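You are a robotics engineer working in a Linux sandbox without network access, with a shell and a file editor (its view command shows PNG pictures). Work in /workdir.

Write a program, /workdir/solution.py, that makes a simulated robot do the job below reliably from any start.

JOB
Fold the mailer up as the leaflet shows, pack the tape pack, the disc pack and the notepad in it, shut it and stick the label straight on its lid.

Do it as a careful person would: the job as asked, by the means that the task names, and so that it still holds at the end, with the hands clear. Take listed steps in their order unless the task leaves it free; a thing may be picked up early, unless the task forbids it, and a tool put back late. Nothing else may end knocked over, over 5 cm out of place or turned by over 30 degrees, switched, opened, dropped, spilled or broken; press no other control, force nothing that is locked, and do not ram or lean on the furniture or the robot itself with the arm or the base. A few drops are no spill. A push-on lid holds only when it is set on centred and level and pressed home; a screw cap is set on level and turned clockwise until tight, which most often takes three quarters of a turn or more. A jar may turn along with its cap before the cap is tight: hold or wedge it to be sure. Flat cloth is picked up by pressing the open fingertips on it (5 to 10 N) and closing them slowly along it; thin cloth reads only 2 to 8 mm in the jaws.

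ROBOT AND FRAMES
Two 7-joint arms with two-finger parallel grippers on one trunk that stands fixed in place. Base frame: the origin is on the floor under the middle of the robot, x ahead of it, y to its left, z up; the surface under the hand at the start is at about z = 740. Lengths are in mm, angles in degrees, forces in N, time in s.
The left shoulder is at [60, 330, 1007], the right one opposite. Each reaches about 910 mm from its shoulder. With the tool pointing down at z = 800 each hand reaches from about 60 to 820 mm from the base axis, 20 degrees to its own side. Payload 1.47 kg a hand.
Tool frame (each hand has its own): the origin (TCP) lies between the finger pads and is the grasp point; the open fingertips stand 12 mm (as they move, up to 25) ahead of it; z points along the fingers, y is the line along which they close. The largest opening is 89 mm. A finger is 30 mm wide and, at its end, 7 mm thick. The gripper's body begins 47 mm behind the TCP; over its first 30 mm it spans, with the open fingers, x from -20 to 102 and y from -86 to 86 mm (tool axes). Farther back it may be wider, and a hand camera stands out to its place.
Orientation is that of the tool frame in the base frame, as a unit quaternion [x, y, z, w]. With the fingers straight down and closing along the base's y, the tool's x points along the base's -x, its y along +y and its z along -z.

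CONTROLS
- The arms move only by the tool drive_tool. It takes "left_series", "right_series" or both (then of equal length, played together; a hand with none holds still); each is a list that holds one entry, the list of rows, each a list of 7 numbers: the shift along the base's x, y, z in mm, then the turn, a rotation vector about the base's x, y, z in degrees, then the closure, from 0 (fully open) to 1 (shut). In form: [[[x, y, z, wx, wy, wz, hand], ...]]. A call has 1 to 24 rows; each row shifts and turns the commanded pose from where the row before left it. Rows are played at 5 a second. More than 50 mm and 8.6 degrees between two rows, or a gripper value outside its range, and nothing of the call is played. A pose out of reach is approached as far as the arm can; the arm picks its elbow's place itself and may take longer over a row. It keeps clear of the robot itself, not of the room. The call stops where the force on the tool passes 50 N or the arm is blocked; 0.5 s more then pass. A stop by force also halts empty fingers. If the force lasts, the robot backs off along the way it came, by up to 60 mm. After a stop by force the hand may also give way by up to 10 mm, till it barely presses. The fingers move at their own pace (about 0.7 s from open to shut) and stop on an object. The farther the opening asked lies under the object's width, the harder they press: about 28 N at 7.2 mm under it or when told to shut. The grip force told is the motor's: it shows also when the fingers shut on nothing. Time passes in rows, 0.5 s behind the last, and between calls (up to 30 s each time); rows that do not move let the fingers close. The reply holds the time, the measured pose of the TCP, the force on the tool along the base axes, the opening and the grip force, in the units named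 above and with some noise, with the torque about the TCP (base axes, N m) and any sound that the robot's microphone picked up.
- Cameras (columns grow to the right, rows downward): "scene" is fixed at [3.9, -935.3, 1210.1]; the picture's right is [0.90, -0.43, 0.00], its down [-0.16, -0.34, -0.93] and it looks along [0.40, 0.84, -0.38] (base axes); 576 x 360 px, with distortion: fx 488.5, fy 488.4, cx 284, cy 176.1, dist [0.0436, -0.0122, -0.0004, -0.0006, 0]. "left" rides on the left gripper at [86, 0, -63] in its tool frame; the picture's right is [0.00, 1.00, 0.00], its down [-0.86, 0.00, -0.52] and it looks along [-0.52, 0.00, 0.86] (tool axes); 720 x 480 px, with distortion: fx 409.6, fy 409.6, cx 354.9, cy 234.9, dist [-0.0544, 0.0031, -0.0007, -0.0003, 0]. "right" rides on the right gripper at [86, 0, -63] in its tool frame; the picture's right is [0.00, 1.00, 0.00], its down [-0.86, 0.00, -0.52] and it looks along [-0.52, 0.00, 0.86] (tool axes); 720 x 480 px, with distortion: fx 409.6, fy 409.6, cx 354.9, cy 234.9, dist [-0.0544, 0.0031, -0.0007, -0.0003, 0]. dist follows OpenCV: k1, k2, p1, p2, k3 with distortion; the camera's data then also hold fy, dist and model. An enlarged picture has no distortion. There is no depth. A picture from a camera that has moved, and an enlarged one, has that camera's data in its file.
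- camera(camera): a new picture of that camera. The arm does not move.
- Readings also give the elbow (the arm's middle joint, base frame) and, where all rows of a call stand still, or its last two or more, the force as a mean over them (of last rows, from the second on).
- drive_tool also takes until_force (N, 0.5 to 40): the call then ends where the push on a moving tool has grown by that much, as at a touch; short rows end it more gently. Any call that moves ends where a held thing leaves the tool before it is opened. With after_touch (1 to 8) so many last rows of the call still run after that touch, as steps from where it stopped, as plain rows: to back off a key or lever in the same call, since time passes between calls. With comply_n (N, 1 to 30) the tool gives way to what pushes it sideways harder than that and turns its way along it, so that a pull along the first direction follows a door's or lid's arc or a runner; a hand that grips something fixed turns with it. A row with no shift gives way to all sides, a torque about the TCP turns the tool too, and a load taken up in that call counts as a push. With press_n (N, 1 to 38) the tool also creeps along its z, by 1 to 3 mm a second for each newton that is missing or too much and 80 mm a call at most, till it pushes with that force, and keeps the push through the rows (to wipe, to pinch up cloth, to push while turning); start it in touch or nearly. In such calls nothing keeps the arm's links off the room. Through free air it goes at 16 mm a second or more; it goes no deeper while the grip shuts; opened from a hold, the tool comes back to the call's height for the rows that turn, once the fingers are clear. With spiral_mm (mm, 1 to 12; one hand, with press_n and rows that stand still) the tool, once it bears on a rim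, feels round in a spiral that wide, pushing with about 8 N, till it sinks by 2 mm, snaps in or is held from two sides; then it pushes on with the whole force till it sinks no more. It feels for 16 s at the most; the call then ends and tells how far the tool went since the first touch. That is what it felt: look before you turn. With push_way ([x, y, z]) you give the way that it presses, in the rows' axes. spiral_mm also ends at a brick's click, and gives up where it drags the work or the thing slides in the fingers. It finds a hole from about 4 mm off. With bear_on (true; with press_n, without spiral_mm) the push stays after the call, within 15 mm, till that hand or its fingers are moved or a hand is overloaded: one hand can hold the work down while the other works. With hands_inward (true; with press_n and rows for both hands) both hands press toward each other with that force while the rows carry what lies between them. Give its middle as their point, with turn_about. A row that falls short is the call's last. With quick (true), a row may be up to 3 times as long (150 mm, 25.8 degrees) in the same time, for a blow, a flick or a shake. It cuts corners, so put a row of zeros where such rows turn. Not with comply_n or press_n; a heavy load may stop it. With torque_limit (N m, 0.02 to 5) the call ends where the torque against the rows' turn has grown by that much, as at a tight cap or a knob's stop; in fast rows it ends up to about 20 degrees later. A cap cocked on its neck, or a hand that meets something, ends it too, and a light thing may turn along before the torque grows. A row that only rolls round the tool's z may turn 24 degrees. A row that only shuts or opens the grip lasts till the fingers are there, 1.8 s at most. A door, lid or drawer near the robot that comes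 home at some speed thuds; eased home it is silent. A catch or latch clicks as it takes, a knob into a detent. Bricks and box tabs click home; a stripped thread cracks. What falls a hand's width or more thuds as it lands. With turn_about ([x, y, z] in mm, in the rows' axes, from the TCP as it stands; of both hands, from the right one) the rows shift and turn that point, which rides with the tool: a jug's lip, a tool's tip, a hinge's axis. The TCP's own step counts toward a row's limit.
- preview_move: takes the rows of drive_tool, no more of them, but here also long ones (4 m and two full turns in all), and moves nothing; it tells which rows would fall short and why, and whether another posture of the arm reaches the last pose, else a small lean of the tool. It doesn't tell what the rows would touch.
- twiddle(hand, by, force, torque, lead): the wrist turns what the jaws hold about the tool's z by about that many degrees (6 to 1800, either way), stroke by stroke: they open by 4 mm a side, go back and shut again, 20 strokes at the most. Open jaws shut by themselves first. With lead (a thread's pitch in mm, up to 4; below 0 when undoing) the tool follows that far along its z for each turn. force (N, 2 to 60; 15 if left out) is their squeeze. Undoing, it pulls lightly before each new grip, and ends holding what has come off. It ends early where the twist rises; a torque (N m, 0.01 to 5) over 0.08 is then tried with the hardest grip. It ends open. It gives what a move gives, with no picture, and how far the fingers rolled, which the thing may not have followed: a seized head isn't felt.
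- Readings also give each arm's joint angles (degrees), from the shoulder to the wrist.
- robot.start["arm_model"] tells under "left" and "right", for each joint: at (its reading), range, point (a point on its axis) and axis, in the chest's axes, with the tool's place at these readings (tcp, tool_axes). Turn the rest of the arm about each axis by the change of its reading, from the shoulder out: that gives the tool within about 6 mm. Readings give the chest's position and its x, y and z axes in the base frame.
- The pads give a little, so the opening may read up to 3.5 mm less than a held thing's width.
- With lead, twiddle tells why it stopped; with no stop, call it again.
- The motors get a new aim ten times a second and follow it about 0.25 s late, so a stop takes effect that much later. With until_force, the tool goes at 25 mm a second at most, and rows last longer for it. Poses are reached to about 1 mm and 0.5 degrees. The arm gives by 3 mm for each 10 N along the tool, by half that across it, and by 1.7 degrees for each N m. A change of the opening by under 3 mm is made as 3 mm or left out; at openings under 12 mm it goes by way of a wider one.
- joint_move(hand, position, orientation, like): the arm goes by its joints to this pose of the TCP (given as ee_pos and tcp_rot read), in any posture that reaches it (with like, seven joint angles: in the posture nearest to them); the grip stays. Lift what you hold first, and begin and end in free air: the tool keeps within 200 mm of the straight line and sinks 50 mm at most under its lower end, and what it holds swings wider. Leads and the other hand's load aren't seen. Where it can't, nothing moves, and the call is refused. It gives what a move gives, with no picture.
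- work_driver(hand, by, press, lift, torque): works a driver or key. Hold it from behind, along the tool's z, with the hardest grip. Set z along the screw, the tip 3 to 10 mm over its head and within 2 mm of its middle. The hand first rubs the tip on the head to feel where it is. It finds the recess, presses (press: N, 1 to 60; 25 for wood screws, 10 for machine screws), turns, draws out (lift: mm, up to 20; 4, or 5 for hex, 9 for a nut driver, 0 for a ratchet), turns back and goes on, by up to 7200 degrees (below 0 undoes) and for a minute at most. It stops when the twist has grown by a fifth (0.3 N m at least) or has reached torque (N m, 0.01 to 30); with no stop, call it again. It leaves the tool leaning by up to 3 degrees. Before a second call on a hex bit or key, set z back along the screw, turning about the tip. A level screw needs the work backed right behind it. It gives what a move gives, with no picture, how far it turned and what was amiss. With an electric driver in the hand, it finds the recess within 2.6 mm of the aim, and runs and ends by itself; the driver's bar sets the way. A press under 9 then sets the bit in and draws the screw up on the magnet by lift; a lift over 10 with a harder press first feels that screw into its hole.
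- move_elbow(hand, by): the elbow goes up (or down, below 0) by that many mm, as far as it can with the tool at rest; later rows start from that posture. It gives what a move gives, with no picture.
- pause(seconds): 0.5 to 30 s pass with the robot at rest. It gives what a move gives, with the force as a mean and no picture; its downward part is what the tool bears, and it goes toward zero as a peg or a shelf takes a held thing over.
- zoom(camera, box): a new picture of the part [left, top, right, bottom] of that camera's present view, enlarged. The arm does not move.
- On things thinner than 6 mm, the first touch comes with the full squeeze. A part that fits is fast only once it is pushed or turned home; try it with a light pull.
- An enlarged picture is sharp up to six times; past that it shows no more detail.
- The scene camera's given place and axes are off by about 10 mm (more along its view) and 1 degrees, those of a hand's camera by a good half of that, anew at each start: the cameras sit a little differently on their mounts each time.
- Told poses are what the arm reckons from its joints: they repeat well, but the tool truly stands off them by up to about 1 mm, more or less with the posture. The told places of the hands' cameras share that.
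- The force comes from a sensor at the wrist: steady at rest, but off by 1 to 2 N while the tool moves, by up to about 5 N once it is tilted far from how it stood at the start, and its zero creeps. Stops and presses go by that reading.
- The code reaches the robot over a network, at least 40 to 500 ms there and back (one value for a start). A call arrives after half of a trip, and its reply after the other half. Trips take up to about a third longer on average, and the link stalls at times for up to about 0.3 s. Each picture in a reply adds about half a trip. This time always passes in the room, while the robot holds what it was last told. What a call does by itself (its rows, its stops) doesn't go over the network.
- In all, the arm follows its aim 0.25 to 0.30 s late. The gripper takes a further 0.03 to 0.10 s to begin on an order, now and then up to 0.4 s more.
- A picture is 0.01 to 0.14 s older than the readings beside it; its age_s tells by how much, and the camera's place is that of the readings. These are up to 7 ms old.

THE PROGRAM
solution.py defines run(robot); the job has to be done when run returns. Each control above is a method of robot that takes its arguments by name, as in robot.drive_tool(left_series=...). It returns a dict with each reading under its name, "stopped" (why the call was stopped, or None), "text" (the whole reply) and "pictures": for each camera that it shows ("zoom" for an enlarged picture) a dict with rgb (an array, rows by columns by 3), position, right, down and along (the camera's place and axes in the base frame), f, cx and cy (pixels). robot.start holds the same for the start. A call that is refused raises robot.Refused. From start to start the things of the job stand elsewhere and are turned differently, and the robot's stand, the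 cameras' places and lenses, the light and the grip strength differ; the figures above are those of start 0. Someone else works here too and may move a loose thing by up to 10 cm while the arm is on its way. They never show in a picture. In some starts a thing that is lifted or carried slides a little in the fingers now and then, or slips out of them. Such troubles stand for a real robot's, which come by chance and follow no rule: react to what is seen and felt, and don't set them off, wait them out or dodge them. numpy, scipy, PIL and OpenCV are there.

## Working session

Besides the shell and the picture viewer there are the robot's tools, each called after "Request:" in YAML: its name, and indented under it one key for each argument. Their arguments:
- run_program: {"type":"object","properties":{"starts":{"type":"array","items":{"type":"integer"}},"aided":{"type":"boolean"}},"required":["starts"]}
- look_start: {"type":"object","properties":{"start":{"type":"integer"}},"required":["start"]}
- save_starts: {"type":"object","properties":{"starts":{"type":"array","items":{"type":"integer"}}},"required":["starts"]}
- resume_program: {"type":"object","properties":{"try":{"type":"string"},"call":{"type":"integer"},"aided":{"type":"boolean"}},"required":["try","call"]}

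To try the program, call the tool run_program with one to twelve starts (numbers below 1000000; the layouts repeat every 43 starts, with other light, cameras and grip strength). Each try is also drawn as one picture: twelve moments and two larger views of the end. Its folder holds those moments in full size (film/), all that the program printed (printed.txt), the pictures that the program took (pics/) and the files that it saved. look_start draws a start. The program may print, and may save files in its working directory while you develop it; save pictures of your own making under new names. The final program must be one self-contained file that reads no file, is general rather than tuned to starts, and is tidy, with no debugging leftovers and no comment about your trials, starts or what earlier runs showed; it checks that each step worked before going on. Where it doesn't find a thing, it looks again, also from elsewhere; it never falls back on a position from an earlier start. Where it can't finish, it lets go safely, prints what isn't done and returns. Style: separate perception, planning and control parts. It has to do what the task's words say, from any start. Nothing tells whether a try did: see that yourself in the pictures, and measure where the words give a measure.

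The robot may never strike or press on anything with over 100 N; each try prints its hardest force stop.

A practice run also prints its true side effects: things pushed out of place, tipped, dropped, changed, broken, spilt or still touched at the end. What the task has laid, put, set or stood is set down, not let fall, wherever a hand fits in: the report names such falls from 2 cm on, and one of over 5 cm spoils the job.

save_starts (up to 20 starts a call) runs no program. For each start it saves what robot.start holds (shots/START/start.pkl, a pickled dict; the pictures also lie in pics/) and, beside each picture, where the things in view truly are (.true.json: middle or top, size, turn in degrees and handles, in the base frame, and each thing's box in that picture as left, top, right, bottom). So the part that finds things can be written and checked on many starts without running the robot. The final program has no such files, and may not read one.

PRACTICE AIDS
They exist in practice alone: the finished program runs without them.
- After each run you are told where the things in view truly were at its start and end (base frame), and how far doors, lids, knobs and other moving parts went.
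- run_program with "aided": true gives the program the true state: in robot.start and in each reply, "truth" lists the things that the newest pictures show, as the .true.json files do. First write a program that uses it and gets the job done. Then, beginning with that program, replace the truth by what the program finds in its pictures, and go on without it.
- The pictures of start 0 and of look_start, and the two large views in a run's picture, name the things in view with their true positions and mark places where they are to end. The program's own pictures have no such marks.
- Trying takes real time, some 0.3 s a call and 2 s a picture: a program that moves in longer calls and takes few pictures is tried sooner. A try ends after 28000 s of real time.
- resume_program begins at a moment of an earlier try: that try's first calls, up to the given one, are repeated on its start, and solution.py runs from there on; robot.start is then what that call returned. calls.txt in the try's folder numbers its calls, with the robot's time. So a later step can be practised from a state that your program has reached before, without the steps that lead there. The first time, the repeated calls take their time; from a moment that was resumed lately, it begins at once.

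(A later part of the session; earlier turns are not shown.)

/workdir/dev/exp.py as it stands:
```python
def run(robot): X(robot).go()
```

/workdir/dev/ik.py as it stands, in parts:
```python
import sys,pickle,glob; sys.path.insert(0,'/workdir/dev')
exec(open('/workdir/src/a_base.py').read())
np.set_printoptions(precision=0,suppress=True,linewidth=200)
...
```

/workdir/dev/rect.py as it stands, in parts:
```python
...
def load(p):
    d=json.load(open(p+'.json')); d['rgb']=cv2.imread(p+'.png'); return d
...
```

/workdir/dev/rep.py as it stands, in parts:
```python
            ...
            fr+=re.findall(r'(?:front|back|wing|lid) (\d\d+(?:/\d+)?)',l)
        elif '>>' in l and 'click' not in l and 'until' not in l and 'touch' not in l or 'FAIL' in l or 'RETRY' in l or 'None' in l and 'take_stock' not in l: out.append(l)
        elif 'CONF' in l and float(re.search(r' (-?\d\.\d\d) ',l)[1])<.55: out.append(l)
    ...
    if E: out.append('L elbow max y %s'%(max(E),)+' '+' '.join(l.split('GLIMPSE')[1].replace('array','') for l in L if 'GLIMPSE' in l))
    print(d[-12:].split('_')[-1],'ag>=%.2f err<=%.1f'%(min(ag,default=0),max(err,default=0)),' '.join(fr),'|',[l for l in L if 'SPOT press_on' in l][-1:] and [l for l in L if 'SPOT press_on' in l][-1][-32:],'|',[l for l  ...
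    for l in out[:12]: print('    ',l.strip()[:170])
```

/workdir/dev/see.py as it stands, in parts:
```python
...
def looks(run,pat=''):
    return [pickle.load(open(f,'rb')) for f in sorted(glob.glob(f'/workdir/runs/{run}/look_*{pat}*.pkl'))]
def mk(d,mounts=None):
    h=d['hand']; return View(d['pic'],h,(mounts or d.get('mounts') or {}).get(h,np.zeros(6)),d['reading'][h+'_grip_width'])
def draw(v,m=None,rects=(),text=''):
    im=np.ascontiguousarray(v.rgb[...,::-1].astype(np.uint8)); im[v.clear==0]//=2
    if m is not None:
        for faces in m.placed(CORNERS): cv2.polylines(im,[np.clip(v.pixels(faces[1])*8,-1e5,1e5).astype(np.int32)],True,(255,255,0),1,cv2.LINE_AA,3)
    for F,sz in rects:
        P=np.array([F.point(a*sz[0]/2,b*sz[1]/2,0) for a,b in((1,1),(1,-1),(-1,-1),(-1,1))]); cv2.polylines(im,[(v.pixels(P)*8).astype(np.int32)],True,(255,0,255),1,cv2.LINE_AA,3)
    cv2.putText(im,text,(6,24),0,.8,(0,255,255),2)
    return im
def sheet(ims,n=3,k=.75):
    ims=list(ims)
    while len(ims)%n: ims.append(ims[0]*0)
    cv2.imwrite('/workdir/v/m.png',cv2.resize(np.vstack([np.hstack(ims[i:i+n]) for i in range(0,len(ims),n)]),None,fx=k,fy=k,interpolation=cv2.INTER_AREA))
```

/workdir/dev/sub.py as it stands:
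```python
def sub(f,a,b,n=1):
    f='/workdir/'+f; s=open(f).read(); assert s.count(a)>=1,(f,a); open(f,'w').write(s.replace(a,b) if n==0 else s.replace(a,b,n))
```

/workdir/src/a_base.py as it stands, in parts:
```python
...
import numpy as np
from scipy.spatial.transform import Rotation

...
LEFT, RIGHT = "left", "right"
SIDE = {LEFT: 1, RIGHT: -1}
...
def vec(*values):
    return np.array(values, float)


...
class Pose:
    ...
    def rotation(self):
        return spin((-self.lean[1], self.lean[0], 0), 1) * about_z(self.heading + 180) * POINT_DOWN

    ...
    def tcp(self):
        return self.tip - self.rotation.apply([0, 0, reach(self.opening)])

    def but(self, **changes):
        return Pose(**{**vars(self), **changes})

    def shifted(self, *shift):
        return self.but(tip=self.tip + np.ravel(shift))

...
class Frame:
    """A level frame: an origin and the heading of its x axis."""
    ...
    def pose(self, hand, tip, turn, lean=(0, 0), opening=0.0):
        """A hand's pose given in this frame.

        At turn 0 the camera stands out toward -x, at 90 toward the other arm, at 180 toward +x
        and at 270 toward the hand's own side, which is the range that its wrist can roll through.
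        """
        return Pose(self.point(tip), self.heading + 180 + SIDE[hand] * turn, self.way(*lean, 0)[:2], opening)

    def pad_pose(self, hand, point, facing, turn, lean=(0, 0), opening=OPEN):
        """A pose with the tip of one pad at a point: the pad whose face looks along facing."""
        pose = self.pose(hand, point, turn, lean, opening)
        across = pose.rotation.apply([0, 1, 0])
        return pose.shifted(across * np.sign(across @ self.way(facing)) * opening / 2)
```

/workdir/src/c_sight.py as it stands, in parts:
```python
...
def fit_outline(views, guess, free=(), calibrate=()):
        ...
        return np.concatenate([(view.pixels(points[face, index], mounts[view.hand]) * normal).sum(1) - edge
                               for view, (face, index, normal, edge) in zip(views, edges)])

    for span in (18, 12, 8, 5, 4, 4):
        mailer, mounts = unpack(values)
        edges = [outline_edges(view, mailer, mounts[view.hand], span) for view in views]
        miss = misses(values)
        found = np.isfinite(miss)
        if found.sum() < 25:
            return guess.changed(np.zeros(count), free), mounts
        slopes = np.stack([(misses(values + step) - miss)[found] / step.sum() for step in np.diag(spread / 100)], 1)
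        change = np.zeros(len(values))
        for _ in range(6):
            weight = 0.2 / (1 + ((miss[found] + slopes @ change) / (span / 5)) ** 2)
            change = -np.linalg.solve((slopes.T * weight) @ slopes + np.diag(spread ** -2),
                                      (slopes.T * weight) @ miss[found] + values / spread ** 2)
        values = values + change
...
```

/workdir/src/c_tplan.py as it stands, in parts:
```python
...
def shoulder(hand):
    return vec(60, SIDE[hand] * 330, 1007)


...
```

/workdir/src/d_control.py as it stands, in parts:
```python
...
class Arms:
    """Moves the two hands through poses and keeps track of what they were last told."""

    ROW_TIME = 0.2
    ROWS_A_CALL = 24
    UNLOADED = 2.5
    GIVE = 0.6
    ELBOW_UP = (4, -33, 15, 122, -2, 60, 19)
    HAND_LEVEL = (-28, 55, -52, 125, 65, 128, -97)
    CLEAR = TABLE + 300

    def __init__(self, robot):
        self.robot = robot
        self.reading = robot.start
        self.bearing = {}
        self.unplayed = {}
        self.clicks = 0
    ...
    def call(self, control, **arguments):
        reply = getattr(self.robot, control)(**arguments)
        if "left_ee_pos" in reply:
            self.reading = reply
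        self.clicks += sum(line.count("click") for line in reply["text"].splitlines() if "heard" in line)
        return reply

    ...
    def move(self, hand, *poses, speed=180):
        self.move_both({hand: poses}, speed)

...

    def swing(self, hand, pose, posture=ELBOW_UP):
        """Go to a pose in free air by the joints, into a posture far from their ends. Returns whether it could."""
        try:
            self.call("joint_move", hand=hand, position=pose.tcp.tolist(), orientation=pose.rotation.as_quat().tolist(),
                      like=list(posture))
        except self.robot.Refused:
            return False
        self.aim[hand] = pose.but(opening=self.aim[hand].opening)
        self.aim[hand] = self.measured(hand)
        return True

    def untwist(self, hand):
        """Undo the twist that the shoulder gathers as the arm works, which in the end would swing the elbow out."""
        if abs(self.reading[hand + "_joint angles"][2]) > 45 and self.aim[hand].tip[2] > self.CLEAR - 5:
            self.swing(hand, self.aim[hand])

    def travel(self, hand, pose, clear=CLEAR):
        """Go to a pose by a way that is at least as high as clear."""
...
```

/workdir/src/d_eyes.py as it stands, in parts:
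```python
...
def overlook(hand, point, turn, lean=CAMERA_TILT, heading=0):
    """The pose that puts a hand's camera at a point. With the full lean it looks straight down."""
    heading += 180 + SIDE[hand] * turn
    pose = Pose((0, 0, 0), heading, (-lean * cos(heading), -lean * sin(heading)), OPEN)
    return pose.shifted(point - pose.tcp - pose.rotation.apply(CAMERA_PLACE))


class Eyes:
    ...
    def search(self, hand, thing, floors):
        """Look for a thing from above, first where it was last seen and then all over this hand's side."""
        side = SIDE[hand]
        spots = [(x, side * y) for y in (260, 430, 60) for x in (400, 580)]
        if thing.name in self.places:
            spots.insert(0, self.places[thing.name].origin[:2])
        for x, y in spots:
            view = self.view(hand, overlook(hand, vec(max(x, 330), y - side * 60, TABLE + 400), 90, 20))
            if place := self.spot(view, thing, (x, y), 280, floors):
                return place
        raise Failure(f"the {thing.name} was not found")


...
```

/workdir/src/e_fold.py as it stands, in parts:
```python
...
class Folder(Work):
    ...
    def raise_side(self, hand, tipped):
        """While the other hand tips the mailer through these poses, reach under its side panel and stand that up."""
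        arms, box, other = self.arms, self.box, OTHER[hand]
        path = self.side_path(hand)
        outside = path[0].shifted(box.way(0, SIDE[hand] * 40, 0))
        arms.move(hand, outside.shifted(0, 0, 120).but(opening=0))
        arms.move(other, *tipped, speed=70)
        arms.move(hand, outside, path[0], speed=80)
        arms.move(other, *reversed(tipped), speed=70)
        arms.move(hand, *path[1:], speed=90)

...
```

```bash
cd /workdir
python3 - <<'E'
exec(open('dev/sub.py').read())
sub('src/a_base.py',"from scipy.spatial","from scipy.optimize import least_squares\nfrom scipy.spatial")
sub('src/c_sight.py',"found.sum() < 25","found.sum() < 12")
sub('src/c_tplan.py','''    return pose


# ---------------------------------------------------------------- planning: where''','''    return pose


def elbow_up(hand, pose):
    """Rough joint angles for a hand that points down, with the shoulder untwisted and the elbow over the arm."""
    x, y, _ = pose.tcp - shoulder(hand)
    inward = np.degrees(np.arctan2(-SIDE[hand] * y, x))
    return vec(inward - 10, 0, 10, 110, 0, 75, inward + SIDE[hand] * (pose.heading - 180) - 180)


def posture(model, hand, pose, rough):
    """The joint angles that reach a pose with the shoulder's twist as in some rough ones."""
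    def misses(angles):
        turn, shift = np.eye(3), shoulder(hand) * (0, 0, 1)
        for by, axis, point in zip(angles - model["at"], model["axis"], model["point"]):
            step = cv2.Rodrigues(np.radians(by) * np.array(axis))[0]
            turn, shift = turn @ step, shift + turn @ (point - step @ point)
        askew = Rotation.from_matrix(turn @ np.transpose(model["tool_axes"])) * pose.rotation.inv()
        return np.r_[turn @ model["tcp"] + shift - pose.tcp, 5 * askew.as_rotvec(degrees=True),
                     (angles - rough) * (0.02, 0.02, 0.5, 0.02, 0.02, 0.02, 0.02)]

    return least_squares(misses, rough, max_nfev=20).x


# ---------------------------------------------------------------- planning: where''')
sub('src/d_control.py',"    ELBOW_UP = (4, -33, 15, 122, -2, 60, 19)\n","")
sub('src/d_control.py','''    def swing(self, hand, pose, posture=ELBOW_UP):
        """Go to a pose in free air by the joints, into a posture far from their ends. Returns whether it could."""
        try:
            self.call("joint_move", hand=hand, position=pose.tcp.tolist(), orientation=pose.rotation.as_quat().tolist(),
                      like=list(posture))
''','''    def swing(self, hand, pose, rough=None):
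        """Go to a pose in free air by the joints, into a posture far from their ends. Returns whether it could."""
        angles = posture(self.robot.start["arm_model"][hand], hand, pose, elbow_up(hand, pose) if rough is None else rough)
        try:
            self.call("joint_move", hand=hand, position=pose.tcp.tolist(), orientation=pose.rotation.as_quat().tolist(),
                      like=angles.tolist())
''')
sub('src/d_control.py','''        """Undo the twist that the shoulder gathers as the arm works, which in the end would swing the elbow out."""
        if abs(self.reading[hand + "_joint angles"][2]) > 45 and self.aim[hand].tip[2] > self.CLEAR - 5:
''','''        """Undo the twist that shoulder and wrist gather as the arm works, which would swing the elbow out."""
        _, _, upper_arm, _, forearm, wrist, _ = self.reading[hand + "_joint angles"]
        if (abs(upper_arm) > 42 or abs(forearm) > 130 or wrist < 0) and self.aim[hand].tip[2] > self.CLEAR - 5:
''')
sub('src/e_fold.py',"arms.move(hand, outside.shifted(0, 0, 120).but(opening=0))","arms.travel(hand, outside.shifted(0, 0, 120).but(opening=0))")
E
cat > dev/t1.py <<'E'
exec(open('/workdir/dev/see.py').read())
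AM=pickle.load(open('/workdir/shots/5/start.pkl','rb'))['arm_model']
F=Frame((450,-100,740),0)
for h,p in [(LEFT,overlook(LEFT,vec(490,200,1280),180)),(RIGHT,overlook(RIGHT,vec(490,-200,1280),180)),(LEFT,Frame((462,-69,1040),0).pose(LEFT,(0,0,0),0,(0,0))),(LEFT,Frame((450,420,1040),0).pose(LEFT,(0,0,0),45)),(RIGHT,Frame((450,-420,1040),0).pose(RIGHT,(0,0,0),205)),(LEFT,F.pose(LEFT,(-30,278,300),90,(0,45))),(LEFT,F.pose(LEFT,(-22,160,300),225,(-5,25))),(RIGHT,F.pose(RIGHT,(-30,-278,300),90,(0,-45))),(LEFT,F.pose(LEFT,(42,-28,300),225,(22,20)))]:
    t=time.time(); print(h,elbow_up(h,p),posture(AM[h],h,p,elbow_up(h,p)),'%.2f'%(time.time()-t))
E
python3 dev/t1.py; cat dev/drv.py; cat dev/build.py
```

```text
left [  8.5   0.   10.  110.    0.   75.   18.5] [ 10.  -34.3  10.  123.8  -5.2  60.6  21.1] 0.02
right [  8.5   0.   10.  110.    0.   75.   18.5] [ 10.  -34.3  10.  123.8  -5.2  60.6  21.2] 0.01
left [  34.8    0.    10.   110.     0.    75.  -135.2] [  36.9   18.5   10.    77.4   -3.2   84.3 -133.3] 0.01
left [ -23.    0.   10.  110.    0.   75. -148.] [ -24.6  -15.6   10.   116.8    2.7   78.6 -150.5] 0.01
right [-23.   0.  10. 110.   0.  75.  12.] [-24.6 -15.6  10.  116.7   2.7  78.6   9.5] 0.01
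left [ 10.5   0.   10.  110.    0.   75.  -69.5] [ -16.5  -21.9    9.9  132.1   48.9   81.5 -110.6] 0.02
left [ 25.4   0.   10.  110.    0.   75.   80.4] [ 15.2 -19.   10.  126.3  27.6  59.5  58.5] 0.01
right [ -20.3    0.    10.   110.     0.    75.  -100.3] [ -45.2   -7.2    9.9  116.2   36.9   99.2 -129. ] 0.01
left [ 35.6   0.   10.  110.    0.   75.   90.6] [29.4 40.8 10.  48.1 22.8 96.7 84.1] 0.01
"""development driver: truth, checkpoints, debug pictures"""
import glob, pickle, os, numpy as np, cv2
np.set_printoptions(precision=1,suppress=True,linewidth=220)
class Dev:
    def __init__(s,robot,offset=0):
        s.r=robot; s.start=robot.start; s.Refused=robot.Refused; s.n=offset; s.T={}; s.seen=set(); s.note(robot.start); s.k=0
    def note(s,r):
        if r.get('truth'):
            s.seen={t['name'] for t in r['truth']}
            for t in r['truth']: s.T[t['name']]=t
    def __getattr__(s,name):
        def f(**k):
            s.n+=1
            r=getattr(s.r,name)(**k); s.note(r)
            if name in('drive_tool','joint_move','pause','move_elbow'):
                extra=[l for l in r['text'].split('\n') if not l.startswith(('time','left_','right_','chest','left joints','right joints')) and 'as much as was asked' not in l and not l.startswith('stops so far')]
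                if extra: print('   >>',s.n,' | '.join(extra)[:260],file=s.log)
            return r
        return f
SHORT={'front wall':'F','back wall':'B','lid':'Lid','tuck flap':'T'}
def angles(d):
    o=[]
    for n,t in sorted(d.T.items()):
        if 'now' in t and abs(t['now'])>.9:
            m=n[7:]; o.append(SHORT.get(m) or m[0]+''.join(w[0] for w in m.split()[1:]).upper())
            o[-1]+=('=' if n in d.seen else '?')+'%.0f'%t['now']
    return ' '.join(o)
import sys,glob
# usage: build.py final | build.py dev/exp.py
src=''.join(open(f).read() for f in sorted(glob.glob('/workdir/src/*.py')))
if sys.argv[1]!='final': src+='\n\n'+open('/workdir/dev/hooks.py').read()+'\n'+open(sys.argv[1]).read()
compile(src,'solution.py','exec')
open('/workdir/solution.py','w').write(src)
```

```bash
cd /workdir; python3 - <<'E'
exec(open('dev/sub.py').read())
sub('dev/rep.py',"    print(d[-12:]","""    for H in 'LR':
        J=[(list(map(int,m[1].split(','))),l.split()[0]+l.split()[1][:8]) for l in L for m in [re.search(' '+H+r'\\(.*?J\\((.*?)\\)',l)] if m]
        if J: out[-1]+=' %s:'%H+' '.join('%s%d@%s'%(n,f(J,key=lambda j:g(j[0][i]))[0][i],f(J,key=lambda j:g(j[0][i]))[1]) for n,i,f,g,lim in (('j3=',2,max,abs,70),('j5=',4,max,abs,160),('j6=',5,min,int,0),('j7=',6,max,abs,160)) if (abs(f(J,key=lambda j:g(j[0][i]))[0][i])>lim if f is max else f(J,key=lambda j:j[0][i])[0][i]<lim))
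    print(d[-12:]""")
sub('dev/rep.py',"or 'None' in l and 'take_stock' not in l:","or 'None' in l:")
sub('dev/rep.py',"elif '>>' in l and","elif '>>' in l and 'as far as the arm can: row 1' != l[-28:] and")
sub('dev/rep.py',"l.strip()[:170]","l.strip()[:260]")
E
cat > dev/t1.py <<'E'
exec(open('/workdir/dev/see.py').read())
ims=[]
L=looks('058_start44','take_stock')
for d in L[1:2]+L[-5:]:
    ims.append(draw(mk(d)))
t=L[-1]['T']['label']; print(t)
sheet(ims,3,.6)
E
python3 dev/t1.py;  python3 dev/rep.py 058 | head -12
```

```text
{'name': 'label', 'centre': [397.0, -486.0, 815.0], 'size': [100.0, 92.0, 0.0], 'yaw': -72.0, 'tilt': 0, 'foot_top_z': [814.0, 816.0]}
start44 ag>=0.67 err<=2.8 89/86 82/83 81/79 90/87 72/73 72/71 71/71 91/90 80/78 84/92 84/92 90/92 | bel (array([-1.2,  0.3]), '0.0') | ['CK 10 419 t 988.3 box 468,-81 -1']
     33 SPOT take_stock label None
     37 SPOT take_stock label None
     41 SPOT take_stock label None
     288 SEE crease_flap_ ag 0.91 err [-1.3 -0.9] 0.0 moved 0,-9 lid 1/-0
     >> 349 stopped in row 3 (right hand): the held thing left the tool; the commanded pose is now the measured one
     >> 357 stopped in row 3 (right hand): the held thing left the tool; the commanded pose is now the measured one
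     L elbow max y (602, 1065, '49lift_front_w*')  (([-4.5,  0.1]), '-1.0')  (([1.6, 3. ]), '-1.5') L:j3=137@23take_sto j5=165@153fold_ear R:j3=151@171fold_lef j6=-8@318crease_w
start58 ag>=0.00 err<=2.2  | [] | ['CK 0 41 t 68.2 box 518,-209 22']
     29 SPOT take_stock disc pack None
     29 SPOT take_stock label None
     33 SPOT take_stock label None
```

View /workdir/v/m.png

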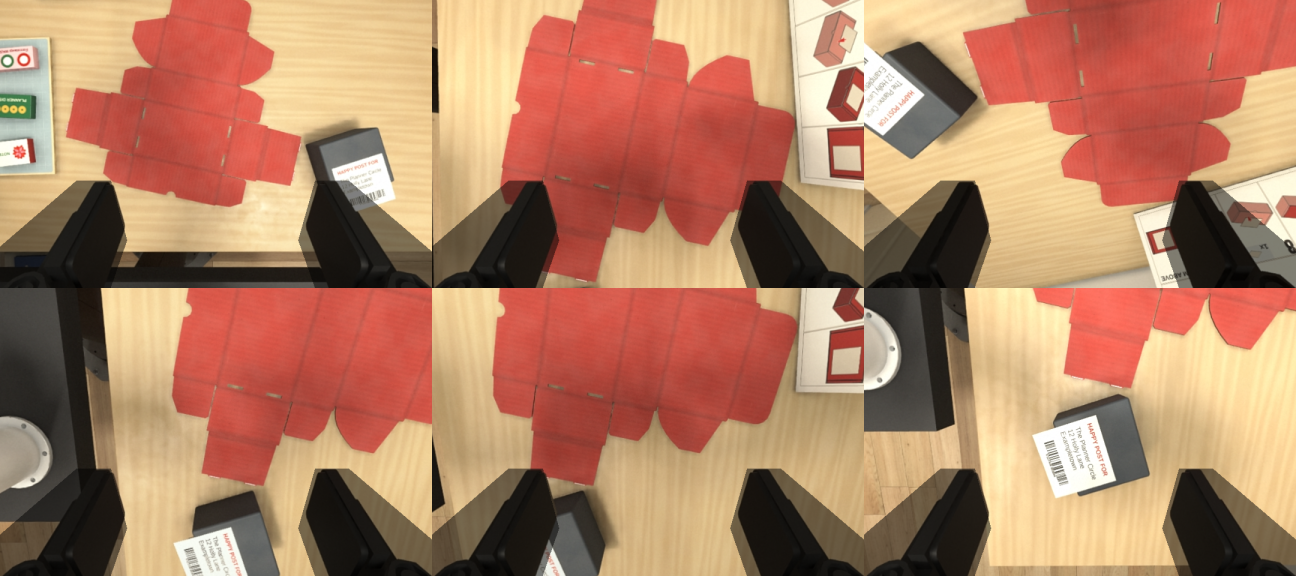

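```bash
cd /workdir; python3 - <<'E'
exec(open('dev/sub.py').read())
sub('src/d_eyes.py',"for y in (260, 430, 60)","for y in (420, 240, 60)")
E
python3 dev/build.py dev/exp.py
```

```text
(no output)
```

Request:
run_program:
  starts: [65,79,58,63,78,50]
  aided: true

```text
start 65: the program ran to its end; ended at 911 s after 390 calls; force stops 0; side effects: none; picture: runs/059_start65/film.png
truly, at the start (base frame, mm): mailer middle [567.0, -62.0, 741.0], turned -122.0 degrees; tape pack middle [683.0, 342.0, 756.0], turned 96.0 degrees; mailer inside top [571.0, -64.0, 743.0], turned -122.0 degrees; disc pack middle [583.0, 337.0, 756.0], turned 89.0 degrees; notepad middle [483.0, 331.0, 756.0], turned 98.0 degrees; label middle [479.0, -413.0, 815.0], turned -61.0 degrees; sponge middle [180.0, 688.0, 876.0]; mailer right front ear middle [418.0, -120.0, 741.0], turned to -0.0 degrees (shut 90.0, open 0.0); mailer right outer wall middle [494.0, -181.0, 741.0], turned to 0.0 degrees (shut 90.0, open 0.0); mailer right wall top middle [473.0, -215.0, 741.0], turned to 0.0 degrees (shut 90.0, open 0.0); mailer right inner wall middle [453.0, -249.0, 741.0], turned to 0.0 degrees (shut 90.0, open 0.0); mailer front wall middle [484.0, -11.0, 741.0], turned to 0.0 degrees (shut 90.0, open 0.0); mailer right back ear middle [583.0, -221.0, 741.0], turned to 0.0 degrees (shut 90.0, open 0.0); label feeder middle [511.0, -395.0, 777.0], turned -61.0 degrees; mailer back wall middle [651.0, -113.0, 741.0], turned to -0.0 degrees (shut 90.0, open 0.0); mailer right lid wing middle [671.0, -265.0, 741.0], turned to 0.0 degrees (shut 90.0, open 0.0)
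truly, at the end (base frame, mm): label middle [467.0, -94.0, 814.0], turned -88.0 degrees; label feeder middle [511.0, -395.0, 777.0], turned -61.0 degrees; goods board middle [583.0, 337.0, 744.0], turned 93.0 degrees; mailer right wall top middle [471.0, -174.0, 814.0], turned to 90.4 degrees (shut 90.0, open 0.0); mailer right outer wall middle [471.0, -177.0, 778.0], turned to 89.6 degrees (shut 90.0, open 0.0); mailer right lid wing middle [473.0, -165.0, 785.0], turned to 91.7 degrees (shut 90.0, open 0.0); mailer right inner wall middle [471.0, -170.0, 778.0], turned to 89.1 degrees (shut 90.0, open 0.0); cream t-shirt middle [706.0, 599.0, 775.0], its own corners (two of the hem, then the upper outer ends) [[674.0, 587.0, 753.0], [699.0, 581.0, 746.0], [764.0, 513.0, 746.0], [678.0, 699.0, 747.0]], the middle of its top edge [749.0, 616.0, 747.0], 21% lying open; sponge middle [180.0, 688.0, 876.0]; plywood tub middle [705.0, 600.0, 780.0], turned -90.0 degrees; mailer lid middle [471.0, -73.0, 812.0], turned to 91.5 degrees (shut 90.0, open 0.0)
truly, parts that move: mailer right front ear turns from 90 (shut) to 0 (open) degrees: -0 at the start, -32.5 to 145.2 on the way, 89.5 at the end; mailer right outer wall turns from 90 (shut) to 0 (open) degrees: 0 at the start, 0 to 90.3 on the way, 89.6 at the end; mailer right wall top turns from 90 (shut) to 0 (open) degrees: 0 at the start, 0 to 98 on the way, 90.4 at the end; mailer right inner wall turns from 90 (shut) to 0 (open) degrees: 0 at the start, 0 to 109.3 on the way, 89.1 at the end; mailer front wall turns from 90 (shut) to 0 (open) degrees: 0 at the start, 0 to 149.5 on the way, 89.6 at the end; mailer right back ear turns from 90 (shut) to 0 (open) degrees: 0 at the start, -8.9 to 147 on the way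, 89.6 at the end; mailer back wall turns from 90 (shut) to 0 (open) degrees: -0 at the start, -0 to 146 on the way, 90.7 at the end; mailer right lid wing turns from 90 (shut) to 0 (open) degrees: 0 at the start, -0.1 to 156 on the way, 91.7 at the end
DONE 10

start 79: the program ran to its end; ended at 699 s after 333 calls; force stops 0; side effects: parcel label is still touched; picture: runs/059_start79/film.png
truly, at the start (base frame, mm): mailer middle [461.0, 3.0, 741.0], turned -97.0 degrees; tape pack middle [366.0, 363.0, 756.0], turned -84.0 degrees; mailer inside top [465.0, 3.0, 743.0], turned -97.0 degrees; disc pack middle [466.0, 368.0, 756.0], turned -91.0 degrees; notepad middle [566.0, 372.0, 756.0], turned -82.0 degrees; label middle [422.0, -345.0, 815.0], turned -123.0 degrees; goods board middle [466.0, 368.0, 744.0], turned -87.0 degrees; mailer right outer wall middle [443.0, -135.0, 741.0], turned to 0.0 degrees (shut 90.0, open 0.0); mailer left inner wall middle [489.0, 221.0, 741.0], turned to 0.0 degrees (shut 90.0, open 0.0); mailer right wall top middle [438.0, -175.0, 741.0], turned to 0.0 degrees (shut 90.0, open 0.0); mailer right back ear middle [540.0, -136.0, 741.0], turned to 0.0 degrees (shut 90.0, open 0.0); mailer left wall top middle [484.0, 182.0, 741.0], turned to 0.0 degrees (shut 90.0, open 0.0); mailer right front ear middle [349.0, -111.0, 741.0], turned to -0.0 degrees (shut 90.0, open 0.0); mailer right inner wall middle [433.0, -214.0, 741.0], turned to 0.0 degrees (shut 90.0, open 0.0); mailer back wall middle [558.0, -9.0, 741.0], turned to -0.0 degrees (shut 90.0, open 0.0); mailer front wall middle [364.0, 16.0, 741.0], turned to 0.0 degrees (shut 90.0, open 0.0)
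truly, at the end (base frame, mm): mailer middle [467.0, -38.0, 741.0], turned -89.0 degrees; tape pack middle [455.0, -38.0, 784.0], turned 91.0 degrees; disc pack middle [476.0, -38.0, 768.0], turned -179.0 degrees; notepad middle [476.0, -38.0, 751.0], turned -179.0 degrees; label middle [439.0, -315.0, 898.0], turned -114.0 degrees; label feeder middle [453.0, -365.0, 777.0], turned -123.0 degrees; mailer right wall top middle [469.0, -139.0, 814.0], turned to 91.3 degrees (shut 90.0, open 0.0); mailer right front ear middle [435.0, -139.0, 777.0], turned to 89.5 degrees (shut 90.0, open 0.0); mailer right outer wall middle [469.0, -142.0, 778.0], turned to 89.6 degrees (shut 90.0, open 0.0); mailer right inner wall middle [469.0, -135.0, 778.0], turned to 88.1 degrees (shut 90.0, open 0.0); mailer right lid wing middle [470.0, -129.0, 785.0], turned to 91.8 degrees (shut 90.0, open 0.0); mailer right back ear middle [502.0, -138.0, 776.0], turned to 89.6 degrees (shut 90.0, open 0.0); goods board middle [466.0, 368.0, 744.0], turned -87.0 degrees; mailer front wall middle [405.0, -39.0, 778.0], turned to 89.3 degrees (shut 90.0, open 0.0); mailer tuck flap middle [408.0, -39.0, 777.0], turned to 88.4 degrees (shut 90.0, open 0.0); mailer lid middle [468.0, -38.0, 812.0], turned to 91.3 degrees (shut 90.0, open 0.0)
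truly, parts that move: mailer right outer wall turns from 90 (shut) to 0 (open) degrees: 0 at the start, 0 to 90.3 on the way, 89.6 at the end; mailer left inner wall turns from 90 (shut) to 0 (open) degrees: 0 at the start, 0 to 109.1 on the way, 90.5 at the end; mailer right wall top turns from 90 (shut) to 0 (open) degrees: 0 at the start, -0.1 to 97.9 on the way, 91.3 at the end; mailer right back ear turns from 90 (shut) to 0 (open) degrees: 0 at the start, -8.9 to 148 on the way, 89.6 at the end; mailer left wall top turns from 90 (shut) to 0 (open) degrees: 0 at the start, 0 to 98.2 on the way, 89 at the end; mailer right front ear turns from 90 (shut) to 0 (open) degrees: -0 at the start, -33.4 to 141.9 on the way, 89.5 at the end; mailer right inner wall turns from 90 (shut) to 0 (open) degrees: 0 at the start, -0.1 to 108.2 on the way, 88.1 at the end; mailer back wall turns from 90 (shut) to 0 (open) degrees: -0 at the start, -0 to 145.9 on the way, 90.9 at the end
FAILED 332 Failure a move was out of reach ['lay', 'fetch', 'move', 'move_both']

start 58: the program ran to its end; ended at 805 s after 381 calls; force stops 0; side effects: none; picture: runs/059_start58/film.png
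truly, at the start (base frame, mm): mailer middle [517.0, -209.0, 741.0], turned -68.0 degrees; tape pack middle [390.0, 183.0, 756.0], turned -84.0 degrees; mailer inside top [520.0, -208.0, 743.0], turned -68.0 degrees; disc pack middle [490.0, 188.0, 756.0], turned -91.0 degrees; notepad middle [590.0, 193.0, 756.0], turned -82.0 degrees; label middle [453.0, -561.0, 815.0], turned -113.0 degrees; mailer right front ear middle [474.0, -363.0, 741.0], turned to -0.0 degrees (shut 90.0, open 0.0); mailer front wall middle [426.0, -245.0, 741.0], turned to 0.0 degrees (shut 90.0, open 0.0); mailer left inner wall middle [436.0, -5.0, 741.0], turned to 0.0 degrees (shut 90.0, open 0.0); mailer right outer wall middle [568.0, -339.0, 741.0], turned to 0.0 degrees (shut 90.0, open 0.0); mailer left wall top middle [451.0, -42.0, 741.0], turned to 0.0 degrees (shut 90.0, open 0.0); mailer right wall top middle [583.0, -376.0, 741.0], turned to 0.0 degrees (shut 90.0, open 0.0); goods board middle [490.0, 188.0, 744.0], turned -87.0 degrees; mailer left outer wall middle [465.0, -79.0, 741.0], turned to 0.0 degrees (shut 90.0, open 0.0); mailer left back ear middle [560.0, -55.0, 741.0], turned to 0.0 degrees (shut 90.0, open 0.0); mailer right inner wall middle [597.0, -413.0, 741.0], turned to 0.0 degrees (shut 90.0, open 0.0)
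truly, at the end (base frame, mm): mailer middle [496.0, -122.0, 741.0], turned -82.0 degrees; tape pack middle [480.0, -129.0, 784.0], turned 99.0 degrees; label middle [453.0, -561.0, 815.0], turned -113.0 degrees; mailer right front ear middle [478.0, -226.0, 776.0], turned to 89.6 degrees (shut 90.0, open 0.0); mailer right wall top middle [511.0, -221.0, 815.0], turned to 88.7 degrees (shut 90.0, open 0.0); mailer right outer wall middle [511.0, -224.0, 778.0], turned to 89.6 degrees (shut 90.0, open 0.0); mailer right lid wing middle [514.0, -212.0, 849.0], turned to 91.3 degrees (shut 90.0, open 0.0); mailer front wall middle [436.0, -131.0, 778.0], turned to 90.9 degrees (shut 90.0, open 0.0); mailer tuck flap middle [458.0, -128.0, 903.0], turned to 72.6 degrees (shut 90.0, open 0.0); mailer lid middle [523.0, -118.0, 864.0], turned to 33.9 degrees (shut 90.0, open 0.0); mailer back wall middle [557.0, -113.0, 778.0], turned to 90.5 degrees (shut 90.0, open 0.0); mailer left lid wing middle [487.0, -31.0, 849.0], turned to 91.1 degrees (shut 90.0, open 0.0); mailer left inner wall middle [482.0, -27.0, 779.0], turned to 91.4 degrees (shut 90.0, open 0.0); mailer left wall top middle [482.0, -23.0, 815.0], turned to 88.0 degrees (shut 90.0, open 0.0); mailer left outer wall middle [481.0, -20.0, 778.0], turned to 89.6 degrees (shut 90.0, open 0.0); mailer left back ear middle [515.0, -18.0, 776.0], turned to 89.6 degrees (shut 90.0, open 0.0)
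truly, parts that move: mailer right front ear turns from 90 (shut) to 0 (open) degrees: -0 at the start, -31.8 to 144.1 on the way, 89.6 at the end; mailer front wall turns from 90 (shut) to 0 (open) degrees: 0 at the start, 0 to 149.3 on the way, 90.9 at the end; mailer left inner wall turns from 90 (shut) to 0 (open) degrees: 0 at the start, 0 to 110.2 on the way, 91.4 at the end; mailer right outer wall turns from 90 (shut) to 0 (open) degrees: 0 at the start, 0 to 90.1 on the way, 89.6 at the end; mailer left wall top turns from 90 (shut) to 0 (open) degrees: 0 at the start, 0 to 98.4 on the way, 88 at the end; mailer right wall top turns from 90 (shut) to 0 (open) degrees: 0 at the start, 0 to 98.3 on the way, 88.7 at the end; mailer left outer wall turns from 90 (shut) to 0 (open) degrees: 0 at the start, 0 to 90.3 on the way, 89.6 at the end; mailer left back ear turns from 90 (shut) to 0 (open) degrees: 0 at the start, -18.8 to 152 on the way, 89.6 at the end
FAILED 380 Failure the right hand has no hold of the side wall ['shut', 'insist', 'tuck_in', 'crease_flap_and_wings', 'take_wall', 'must_hold']

start 63: the program ran to its end; ended at 757 s after 381 calls; force stops 0; side effects: none; picture: runs/059_start63/film.png
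truly, at the start (base frame, mm): mailer middle [407.0, -138.0, 741.0], turned -62.0 degrees; tape pack middle [318.0, 242.0, 756.0], turned -89.0 degrees; mailer inside top [410.0, -136.0, 743.0], turned -62.0 degrees; disc pack middle [418.0, 239.0, 756.0], turned -96.0 degrees; notepad middle [518.0, 236.0, 756.0], turned -87.0 degrees; label middle [434.0, -459.0, 815.0], turned -83.0 degrees; mailer right front ear middle [382.0, -296.0, 741.0], turned to -0.0 degrees (shut 90.0, open 0.0); mailer right outer wall middle [473.0, -261.0, 741.0], turned to 0.0 degrees (shut 90.0, open 0.0); mailer left lid wing middle [522.0, 59.0, 741.0], turned to 0.0 degrees (shut 90.0, open 0.0); mailer left back ear middle [431.0, 20.0, 741.0], turned to 0.0 degrees (shut 90.0, open 0.0); mailer front wall middle [321.0, -184.0, 741.0], turned to 0.0 degrees (shut 90.0, open 0.0); goods board middle [418.0, 239.0, 744.0], turned -92.0 degrees; mailer right wall top middle [492.0, -296.0, 741.0], turned to 0.0 degrees (shut 90.0, open 0.0); mailer right inner wall middle [510.0, -331.0, 741.0], turned to 0.0 degrees (shut 90.0, open 0.0); mailer left inner wall middle [303.0, 55.0, 741.0], turned to 0.0 degrees (shut 90.0, open 0.0); mailer left wall top middle [322.0, 20.0, 741.0], turned to 0.0 degrees (shut 90.0, open 0.0)
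truly, at the end (base frame, mm): label middle [469.0, -98.0, 814.0], turned -89.0 degrees; label feeder middle [471.0, -455.0, 777.0], turned -82.0 degrees; cream t-shirt middle [606.0, 499.0, 775.0], its own corners (two of the hem, then the upper outer ends) [[574.0, 487.0, 753.0], [600.0, 481.0, 746.0], [664.0, 413.0, 746.0], [578.0, 599.0, 747.0]], the middle of its top edge [649.0, 516.0, 747.0], 21% lying open; plywood tub middle [605.0, 500.0, 780.0], turned -90.0 degrees; mailer right wall top middle [472.0, -176.0, 814.0], turned to 92.5 degrees (shut 90.0, open 0.0); goods board middle [418.0, 239.0, 744.0], turned -92.0 degrees; mailer right outer wall middle [472.0, -180.0, 778.0], turned to 89.6 degrees (shut 90.0, open 0.0); mailer right lid wing middle [473.0, -167.0, 785.0], turned to 92.9 degrees (shut 90.0, open 0.0); mailer right inner wall middle [472.0, -172.0, 778.0], turned to 87.0 degrees (shut 90.0, open 0.0); mailer lid middle [472.0, -76.0, 812.0], turned to 91.5 degrees (shut 90.0, open 0.0); mailer front wall middle [409.0, -76.0, 778.0], turned to 89.4 degrees (shut 90.0, open 0.0); mailer tuck flap middle [412.0, -76.0, 777.0], turned to 88.1 degrees (shut 90.0, open 0.0)
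truly, parts that move: mailer right front ear turns from 90 (shut) to 0 (open) degrees: -0 at the start, -33.1 to 142.9 on the way, 89.5 at the end; mailer right outer wall turns from 90 (shut) to 0 (open) degrees: 0 at the start, 0 to 90.1 on the way, 89.6 at the end; mailer left lid wing turns from 90 (shut) to 0 (open) degrees: 0 at the start, -0.4 to 157.2 on the way, 92.7 at the end; mailer left back ear turns from 90 (shut) to 0 (open) degrees: 0 at the start, -17.1 to 150.2 on the way, 89.6 at the end; mailer front wall turns from 90 (shut) to 0 (open) degrees: 0 at the start, 0 to 149.6 on the way, 89.4 at the end; mailer right wall top turns from 90 (shut) to 0 (open) degrees: 0 at the start, 0 to 98.3 on the way, 92.5 at the end; mailer right inner wall turns from 90 (shut) to 0 (open) degrees: 0 at the start, 0 to 109 on the way, 87 at the end; mailer left inner wall turns from 90 (shut) to 0 (open) degrees: 0 at the start, 0 to 108.9 on the way, 89.1 at the end
DONE 10

start 78: the program ran to its end; ended at 576 s after 306 calls; force stops 0; side effects: none; picture: runs/059_start78/film.png
truly, at the start (base frame, mm): mailer middle [449.0, -31.0, 741.0], turned -54.0 degrees; tape pack middle [361.0, 337.0, 756.0], turned -94.0 degrees; mailer inside top [452.0, -29.0, 743.0], turned -54.0 degrees; disc pack middle [460.0, 324.0, 756.0], turned -101.0 degrees; notepad middle [560.0, 311.0, 756.0], turned -92.0 degrees; label middle [312.0, -352.0, 815.0], turned -105.0 degrees; mailer right front ear middle [445.0, -191.0, 741.0], turned to -0.0 degrees (shut 90.0, open 0.0); mailer front wall middle [369.0, -88.0, 741.0], turned to 0.0 degrees (shut 90.0, open 0.0); mailer right outer wall middle [530.0, -145.0, 741.0], turned to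 0.0 degrees (shut 90.0, open 0.0); mailer right wall top middle [553.0, -177.0, 741.0], turned to 0.0 degrees (shut 90.0, open 0.0); mailer right inner wall middle [576.0, -209.0, 741.0], turned to 0.0 degrees (shut 90.0, open 0.0); mailer right back ear middle [601.0, -78.0, 741.0], turned to 0.0 degrees (shut 90.0, open 0.0); mailer back wall middle [528.0, 26.0, 741.0], turned to -0.0 degrees (shut 90.0, open 0.0); label feeder middle [348.0, -362.0, 777.0], turned -105.0 degrees; goods board middle [460.0, 324.0, 744.0], turned -97.0 degrees; mailer left front ear middle [296.0, 16.0, 741.0], turned to -0.0 degrees (shut 90.0, open 0.0)
truly, at the end (base frame, mm): mailer middle [470.0, -40.0, 741.0], turned -89.0 degrees; tape pack middle [414.0, 146.0, 748.0], turned 26.0 degrees; disc pack middle [479.0, -39.0, 768.0], turned -179.0 degrees; label middle [312.0, -352.0, 815.0], turned -105.0 degrees; mailer left wall top middle [469.0, 60.0, 815.0], turned to 90.2 degrees (shut 90.0, open 0.0); mailer left lid wing middle [530.0, 80.0, 875.0], turned to 1.0 degrees (shut 90.0, open 0.0); mailer left outer wall middle [469.0, 64.0, 778.0], turned to 89.6 degrees (shut 90.0, open 0.0); mailer left inner wall middle [469.0, 57.0, 779.0], turned to 89.3 degrees (shut 90.0, open 0.0); mailer left back ear middle [503.0, 61.0, 777.0], turned to 89.5 degrees (shut 90.0, open 0.0); mailer front wall middle [408.0, -40.0, 778.0], turned to 89.2 degrees (shut 90.0, open 0.0); goods board middle [460.0, 324.0, 744.0], turned -97.0 degrees; mailer lid middle [532.0, -39.0, 874.0], turned to 0.7 degrees (shut 90.0, open 0.0); mailer back wall middle [532.0, -39.0, 778.0], turned to 89.4 degrees (shut 90.0, open 0.0); mailer tuck flap middle [532.0, -39.0, 967.0], turned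 to -0.0 degrees (shut 90.0, open 0.0); mailer right wall top middle [471.0, -140.0, 814.0], turned to 92.6 degrees (shut 90.0, open 0.0); mailer right front ear middle [437.0, -140.0, 777.0], turned to 89.5 degrees (shut 90.0, open 0.0)
truly, parts that move: mailer right front ear turns from 90 (shut) to 0 (open) degrees: -0 at the start, -36.5 to 143.6 on the way, 89.5 at the end; mailer front wall turns from 90 (shut) to 0 (open) degrees: 0 at the start, 0 to 150.4 on the way, 89.2 at the end; mailer right outer wall turns from 90 (shut) to 0 (open) degrees: 0 at the start, 0 to 90.3 on the way, 89.6 at the end; mailer right wall top turns from 90 (shut) to 0 (open) degrees: 0 at the start, 0 to 98 on the way, 92.6 at the end; mailer right inner wall turns from 90 (shut) to 0 (open) degrees: 0 at the start, 0 to 109.2 on the way, 86.9 at the end; mailer right back ear turns from 90 (shut) to 0 (open) degrees: 0 at the start, -8.1 to 149.5 on the way, 89.5 at the end; mailer back wall turns from 90 (shut) to 0 (open) degrees: -0 at the start, -0 to 145.5 on the way, 89.4 at the end; mailer left front ear turns from 90 (shut) to 0 (open) degrees: -0 at the start, -36.5 to 139.5 on the way, 89.5 at the end
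FAILED 305 Failure the tape pack could not be packed ['pack', 'pack_thing']

start 50: the program ran to its end; ended at 150 s after 74 calls; force stops 0; side effects: parcel front is still touched; picture: runs/059_start50/film.png
truly, at the start (base frame, mm): mailer middle [559.0, -56.0, 741.0], turned -82.0 degrees; tape pack middle [496.0, 293.0, 756.0], turned -90.0 degrees; mailer inside top [563.0, -55.0, 743.0], turned -82.0 degrees; disc pack middle [596.0, 288.0, 756.0], turned -97.0 degrees; notepad middle [696.0, 284.0, 756.0], turned -88.0 degrees; label middle [534.0, -423.0, 815.0], turned -109.0 degrees; mailer right front ear middle [481.0, -196.0, 741.0], turned to -0.0 degrees (shut 90.0, open 0.0); mailer left inner wall middle [528.0, 161.0, 741.0], turned to 0.0 degrees (shut 90.0, open 0.0); mailer front wall middle [462.0, -70.0, 741.0], turned to 0.0 degrees (shut 90.0, open 0.0); mailer left wall top middle [533.0, 122.0, 741.0], turned to 0.0 degrees (shut 90.0, open 0.0); mailer left front ear middle [445.0, 57.0, 741.0], turned to -0.0 degrees (shut 90.0, open 0.0); mailer left outer wall middle [539.0, 83.0, 741.0], turned to 0.0 degrees (shut 90.0, open 0.0); mailer right outer wall middle [579.0, -195.0, 741.0], turned to 0.0 degrees (shut 90.0, open 0.0); mailer right wall top middle [585.0, -234.0, 741.0], turned to 0.0 degrees (shut 90.0, open 0.0); goods board middle [596.0, 288.0, 744.0], turned -93.0 degrees; mailer right inner wall middle [590.0, -273.0, 741.0], turned to 0.0 degrees (shut 90.0, open 0.0)
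truly, at the end (base frame, mm): mailer middle [449.0, -197.0, 742.0], turned -94.0 degrees; tape pack middle [496.0, 293.0, 756.0], turned -90.0 degrees; mailer inside top [453.0, -198.0, 743.0], turned -94.0 degrees; disc pack middle [596.0, 288.0, 756.0], turned -97.0 degrees; notepad middle [696.0, 284.0, 756.0], turned -88.0 degrees; label middle [534.0, -423.0, 815.0], turned -109.0 degrees; mailer front wall middle [386.0, -193.0, 778.0], turned to 87.8 degrees (shut 90.0, open 0.0); mailer right front ear middle [370.0, -319.0, 776.0], turned to -16.0 degrees (shut 90.0, open 0.0); mailer left lid wing middle [627.0, -90.0, 818.0], turned to 0.2 degrees (shut 90.0, open 0.0); mailer right outer wall middle [440.0, -337.0, 742.0], turned to 0.0 degrees (shut 90.0, open 0.0); mailer left front ear middle [387.0, -66.0, 776.0], turned to -16.0 degrees (shut 90.0, open 0.0); mailer back wall middle [540.0, -204.0, 763.0], turned to 35.2 degrees (shut 90.0, open 0.0); mailer left back ear middle [548.0, -76.0, 762.0], turned to 0.2 degrees (shut 90.0, open 0.0); mailer right wall top middle [437.0, -377.0, 742.0], turned to 0.1 degrees (shut 90.0, open 0.0); mailer right back ear middle [531.0, -331.0, 762.0], turned to -0.1 degrees (shut 90.0, open 0.0); mailer left outer wall middle [459.0, -58.0, 742.0], turned to 0.1 degrees (shut 90.0, open 0.0)
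truly, parts that move: mailer right front ear turns from 90 (shut) to 0 (open) degrees: -0 at the start, -33.5 to -0 on the way, -16 at the end; mailer left inner wall turns from 90 (shut) to 0 (open) degrees: 0 at the start, 0 to 0 on the way, 0 at the end; mailer front wall turns from 90 (shut) to 0 (open) degrees: 0 at the start, 0 to 149.7 on the way, 87.8 at the end; mailer left wall top turns from 90 (shut) to 0 (open) degrees: 0 at the start, 0 to 0 on the way, 0 at the end; mailer left front ear turns from 90 (shut) to 0 (open) degrees: -0 at the start, -33.5 to -0 on the way, -16 at the end; mailer left outer wall turns from 90 (shut) to 0 (open) degrees: 0 at the start, 0 to 0.2 on the way, 0.1 at the end; mailer right outer wall turns from 90 (shut) to 0 (open) degrees: 0 at the start, 0 to 0.6 on the way, 0 at the end; mailer right wall top turns from 90 (shut) to 0 (open) degrees: 0 at the start, -1.3 to 0.1 on the way, 0.1 at the end
FAILED 73 Failure a move was out of reach ['stand_up_walls', 'overfold_back_wall', 'move', 'move_both']
```

```bash
cd /workdir; python3 dev/rep.py 059
```

```text
start50 ag>=0.85 err<=2.5  | [] | ['CK 1 60 t 106.0 box 450,-195 -4']
     >> 73 left hand out of reach, approached as far as the arm can: row 13 (row 13: the arm is stretched; short by 9.0 mm and 6.0 degrees)
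     FAILED a move was out of reach
     L elbow max y (361, 1213, '68break_back_c')  L: R:
start58 ag>=0.65 err<=4.8 88/86 81/82 79/79 89/87 73/74 74/73 73/72 91/90 37/35 36/35 36/35 | [] | ['CK 7 290 t 600.0 box 471,-127 1']
     29 SPOT take_stock label None
     135 SEE fold_ears ag 0.65 err [-1.7  3.3] -0.3 moved 2,-4 back 74/73 lid -0/0
     >> 263 heard: thud | stopped in row 10 (left hand): the held thing left the tool; the commanded pose is now the measured one
     268 SPOT lies_inside tape pack None
     270 SPOT pick tape pack None
     >> 302 the left forearm leant on something, up to 25 N | stopped in row 15 (left hand): the arm was blocked (forearm on something outside); the commanded pose is now the measured one
     302 RETRY left a move was stopped in row 15 (left hand): the arm was blocked (forearm on something outside); the commanded pose is now the measured one
     >> 303 the left forearm leant on something, up to 71 N | hardest press of base, trunk or arm so far: 69 N | stopped in row 3 (left hand): the arm was blocked (forearm on something outside); the commanded pose is now the measured one
     >> 304 the left forearm leant on something, up to 26 N | hardest press of base, trunk or arm so far: 69 N
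     >> 305 the left forearm leant on something, up to 40 N | hardest press of base, trunk or arm so far: 69 N | stopped in row 2 (left hand): the arm was blocked (forearm on something outside); the commanded pose is now the measured one
     >> 306 the left forearm leant on something, up to 14 N | hardest press of base, trunk or arm so far: 69 N
     >> 307 hardest press of base, trunk or arm so far: 69 N
start63 ag>=0.70 err<=4.3 90/88 81/81 82/79 90/87 72/72 71/68 70/69 90/90 81/80 90/92 | bel (array([-0. ,  1.4]), '0.0') | ['CK 10 381 t 756.8 box 466,-72 0']
     29 SPOT take_stock label None
     135 SEE fold_ears ag 0.70 err [-3.9 -1.7] 0.1 moved 3,1 back 71/68 lid -2/-1
     204 SEE fold_right_s ag 0.91 err [-3.2 -1.5] -0.3 moved 4,1 lid 2/0
     265 SEE crease_flap_ ag 0.90 err [-3.3 -1.8] -0.3 moved 1,0 lid 1/-0
     >> 320 stopped in row 3 (right hand): the held thing left the tool; the commanded pose is now the measured one
     L elbow max y (508, 1244, '277crease_flap')  (([-4.5,  0. ]), '-0.5')  (([-6. , -0.2]), '1.5') L:j3=-124@278crease_w j5=162@139fold_ear j6=-38@279crease_w R:j7=-162@187roll_sid
start65 ag>=0.69 err<=2.2 86/83 84/84 83/82 89/87 74/74 72/72 73/73 91/90 83/82 84/92 90/92 | bel (array([-0.2,  0.1]), '0.0') | ['CK 10 390 t 911.2 box 466,-70 0']
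     >> 327 stopped in row 3 (right hand): the held thing left the tool; the commanded pose is now the measured one
     L elbow max y (434, 1284, '389press_on')  (([-1.5,  1.5]), '-0.5')  (([0. , 4.5]), '0.0') L:j7=-175@182raise_si R:j3=-149@357lay j7=-162@268take_wal
start78 ag>=0.68 err<=4.2 89/86 83/83 77/76 89/87 73/73 73/72 73/72 91/89 | [] | ['CK 6 202 t 418.5 box 473,-38 1']
     28 SPOT take_stock label None
     131 SEE fold_ears ag 0.80 err [-4.2 -0.4] -0.3 moved 4,0 back 73/72 lid -1/-0
     202 SEE fold_right_s ag 0.91 err [-3.5 -1.7] 0.1 moved 3,2 lid 2/1
     247 CONF tape pack 0.04 [2.5 0.7]
     >> 260 heard: thud | stopped in row 20 (left hand): the held thing left the tool; the commanded pose is now the measured one
     265 SPOT lies_inside tape pack None
     267 SPOT pick tape pack None
     272 SPOT pick tape pack None
     276 SPOT pick tape pack None
     280 SPOT pick tape pack None
     287 CONF tape pack 0.20 [ 2.1 -2.4]
     295 CONF tape pack 0.31 [ 4.  -0.7]
start79 ag>=0.59 err<=3.0 86/84 83/83 79/79 81/79 89/87 73/73 73/72 73/72 91/90 81/79 116/91 | [] | ['CK 8 318 t 674.1 box 467,-39 1']
     28 SPOT take_stock tape pack None
     28 SPOT take_stock tape pack None
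     28 SPOT take_stock tape pack None
     28 SPOT take_stock tape pack None
     100 SEE fold_ears ag 0.59 err [-0.2  0.3] 0.5 moved 1,0 back 79/79 lid 1/-0
     >> 332 right hand out of reach, approached as far as the arm can: row 2 (row 2: the arm would meet the robot's body; short by 9.0 mm and 1.0 degrees)
     FAILED a move was out of reach
     L elbow max y (408, 1272, '239pick')  (([-1.5,  0. ]), '-1.0') L:j7=-174@178raise_si R:j3=147@110fold_ear j6=-35@106fold_ear
```

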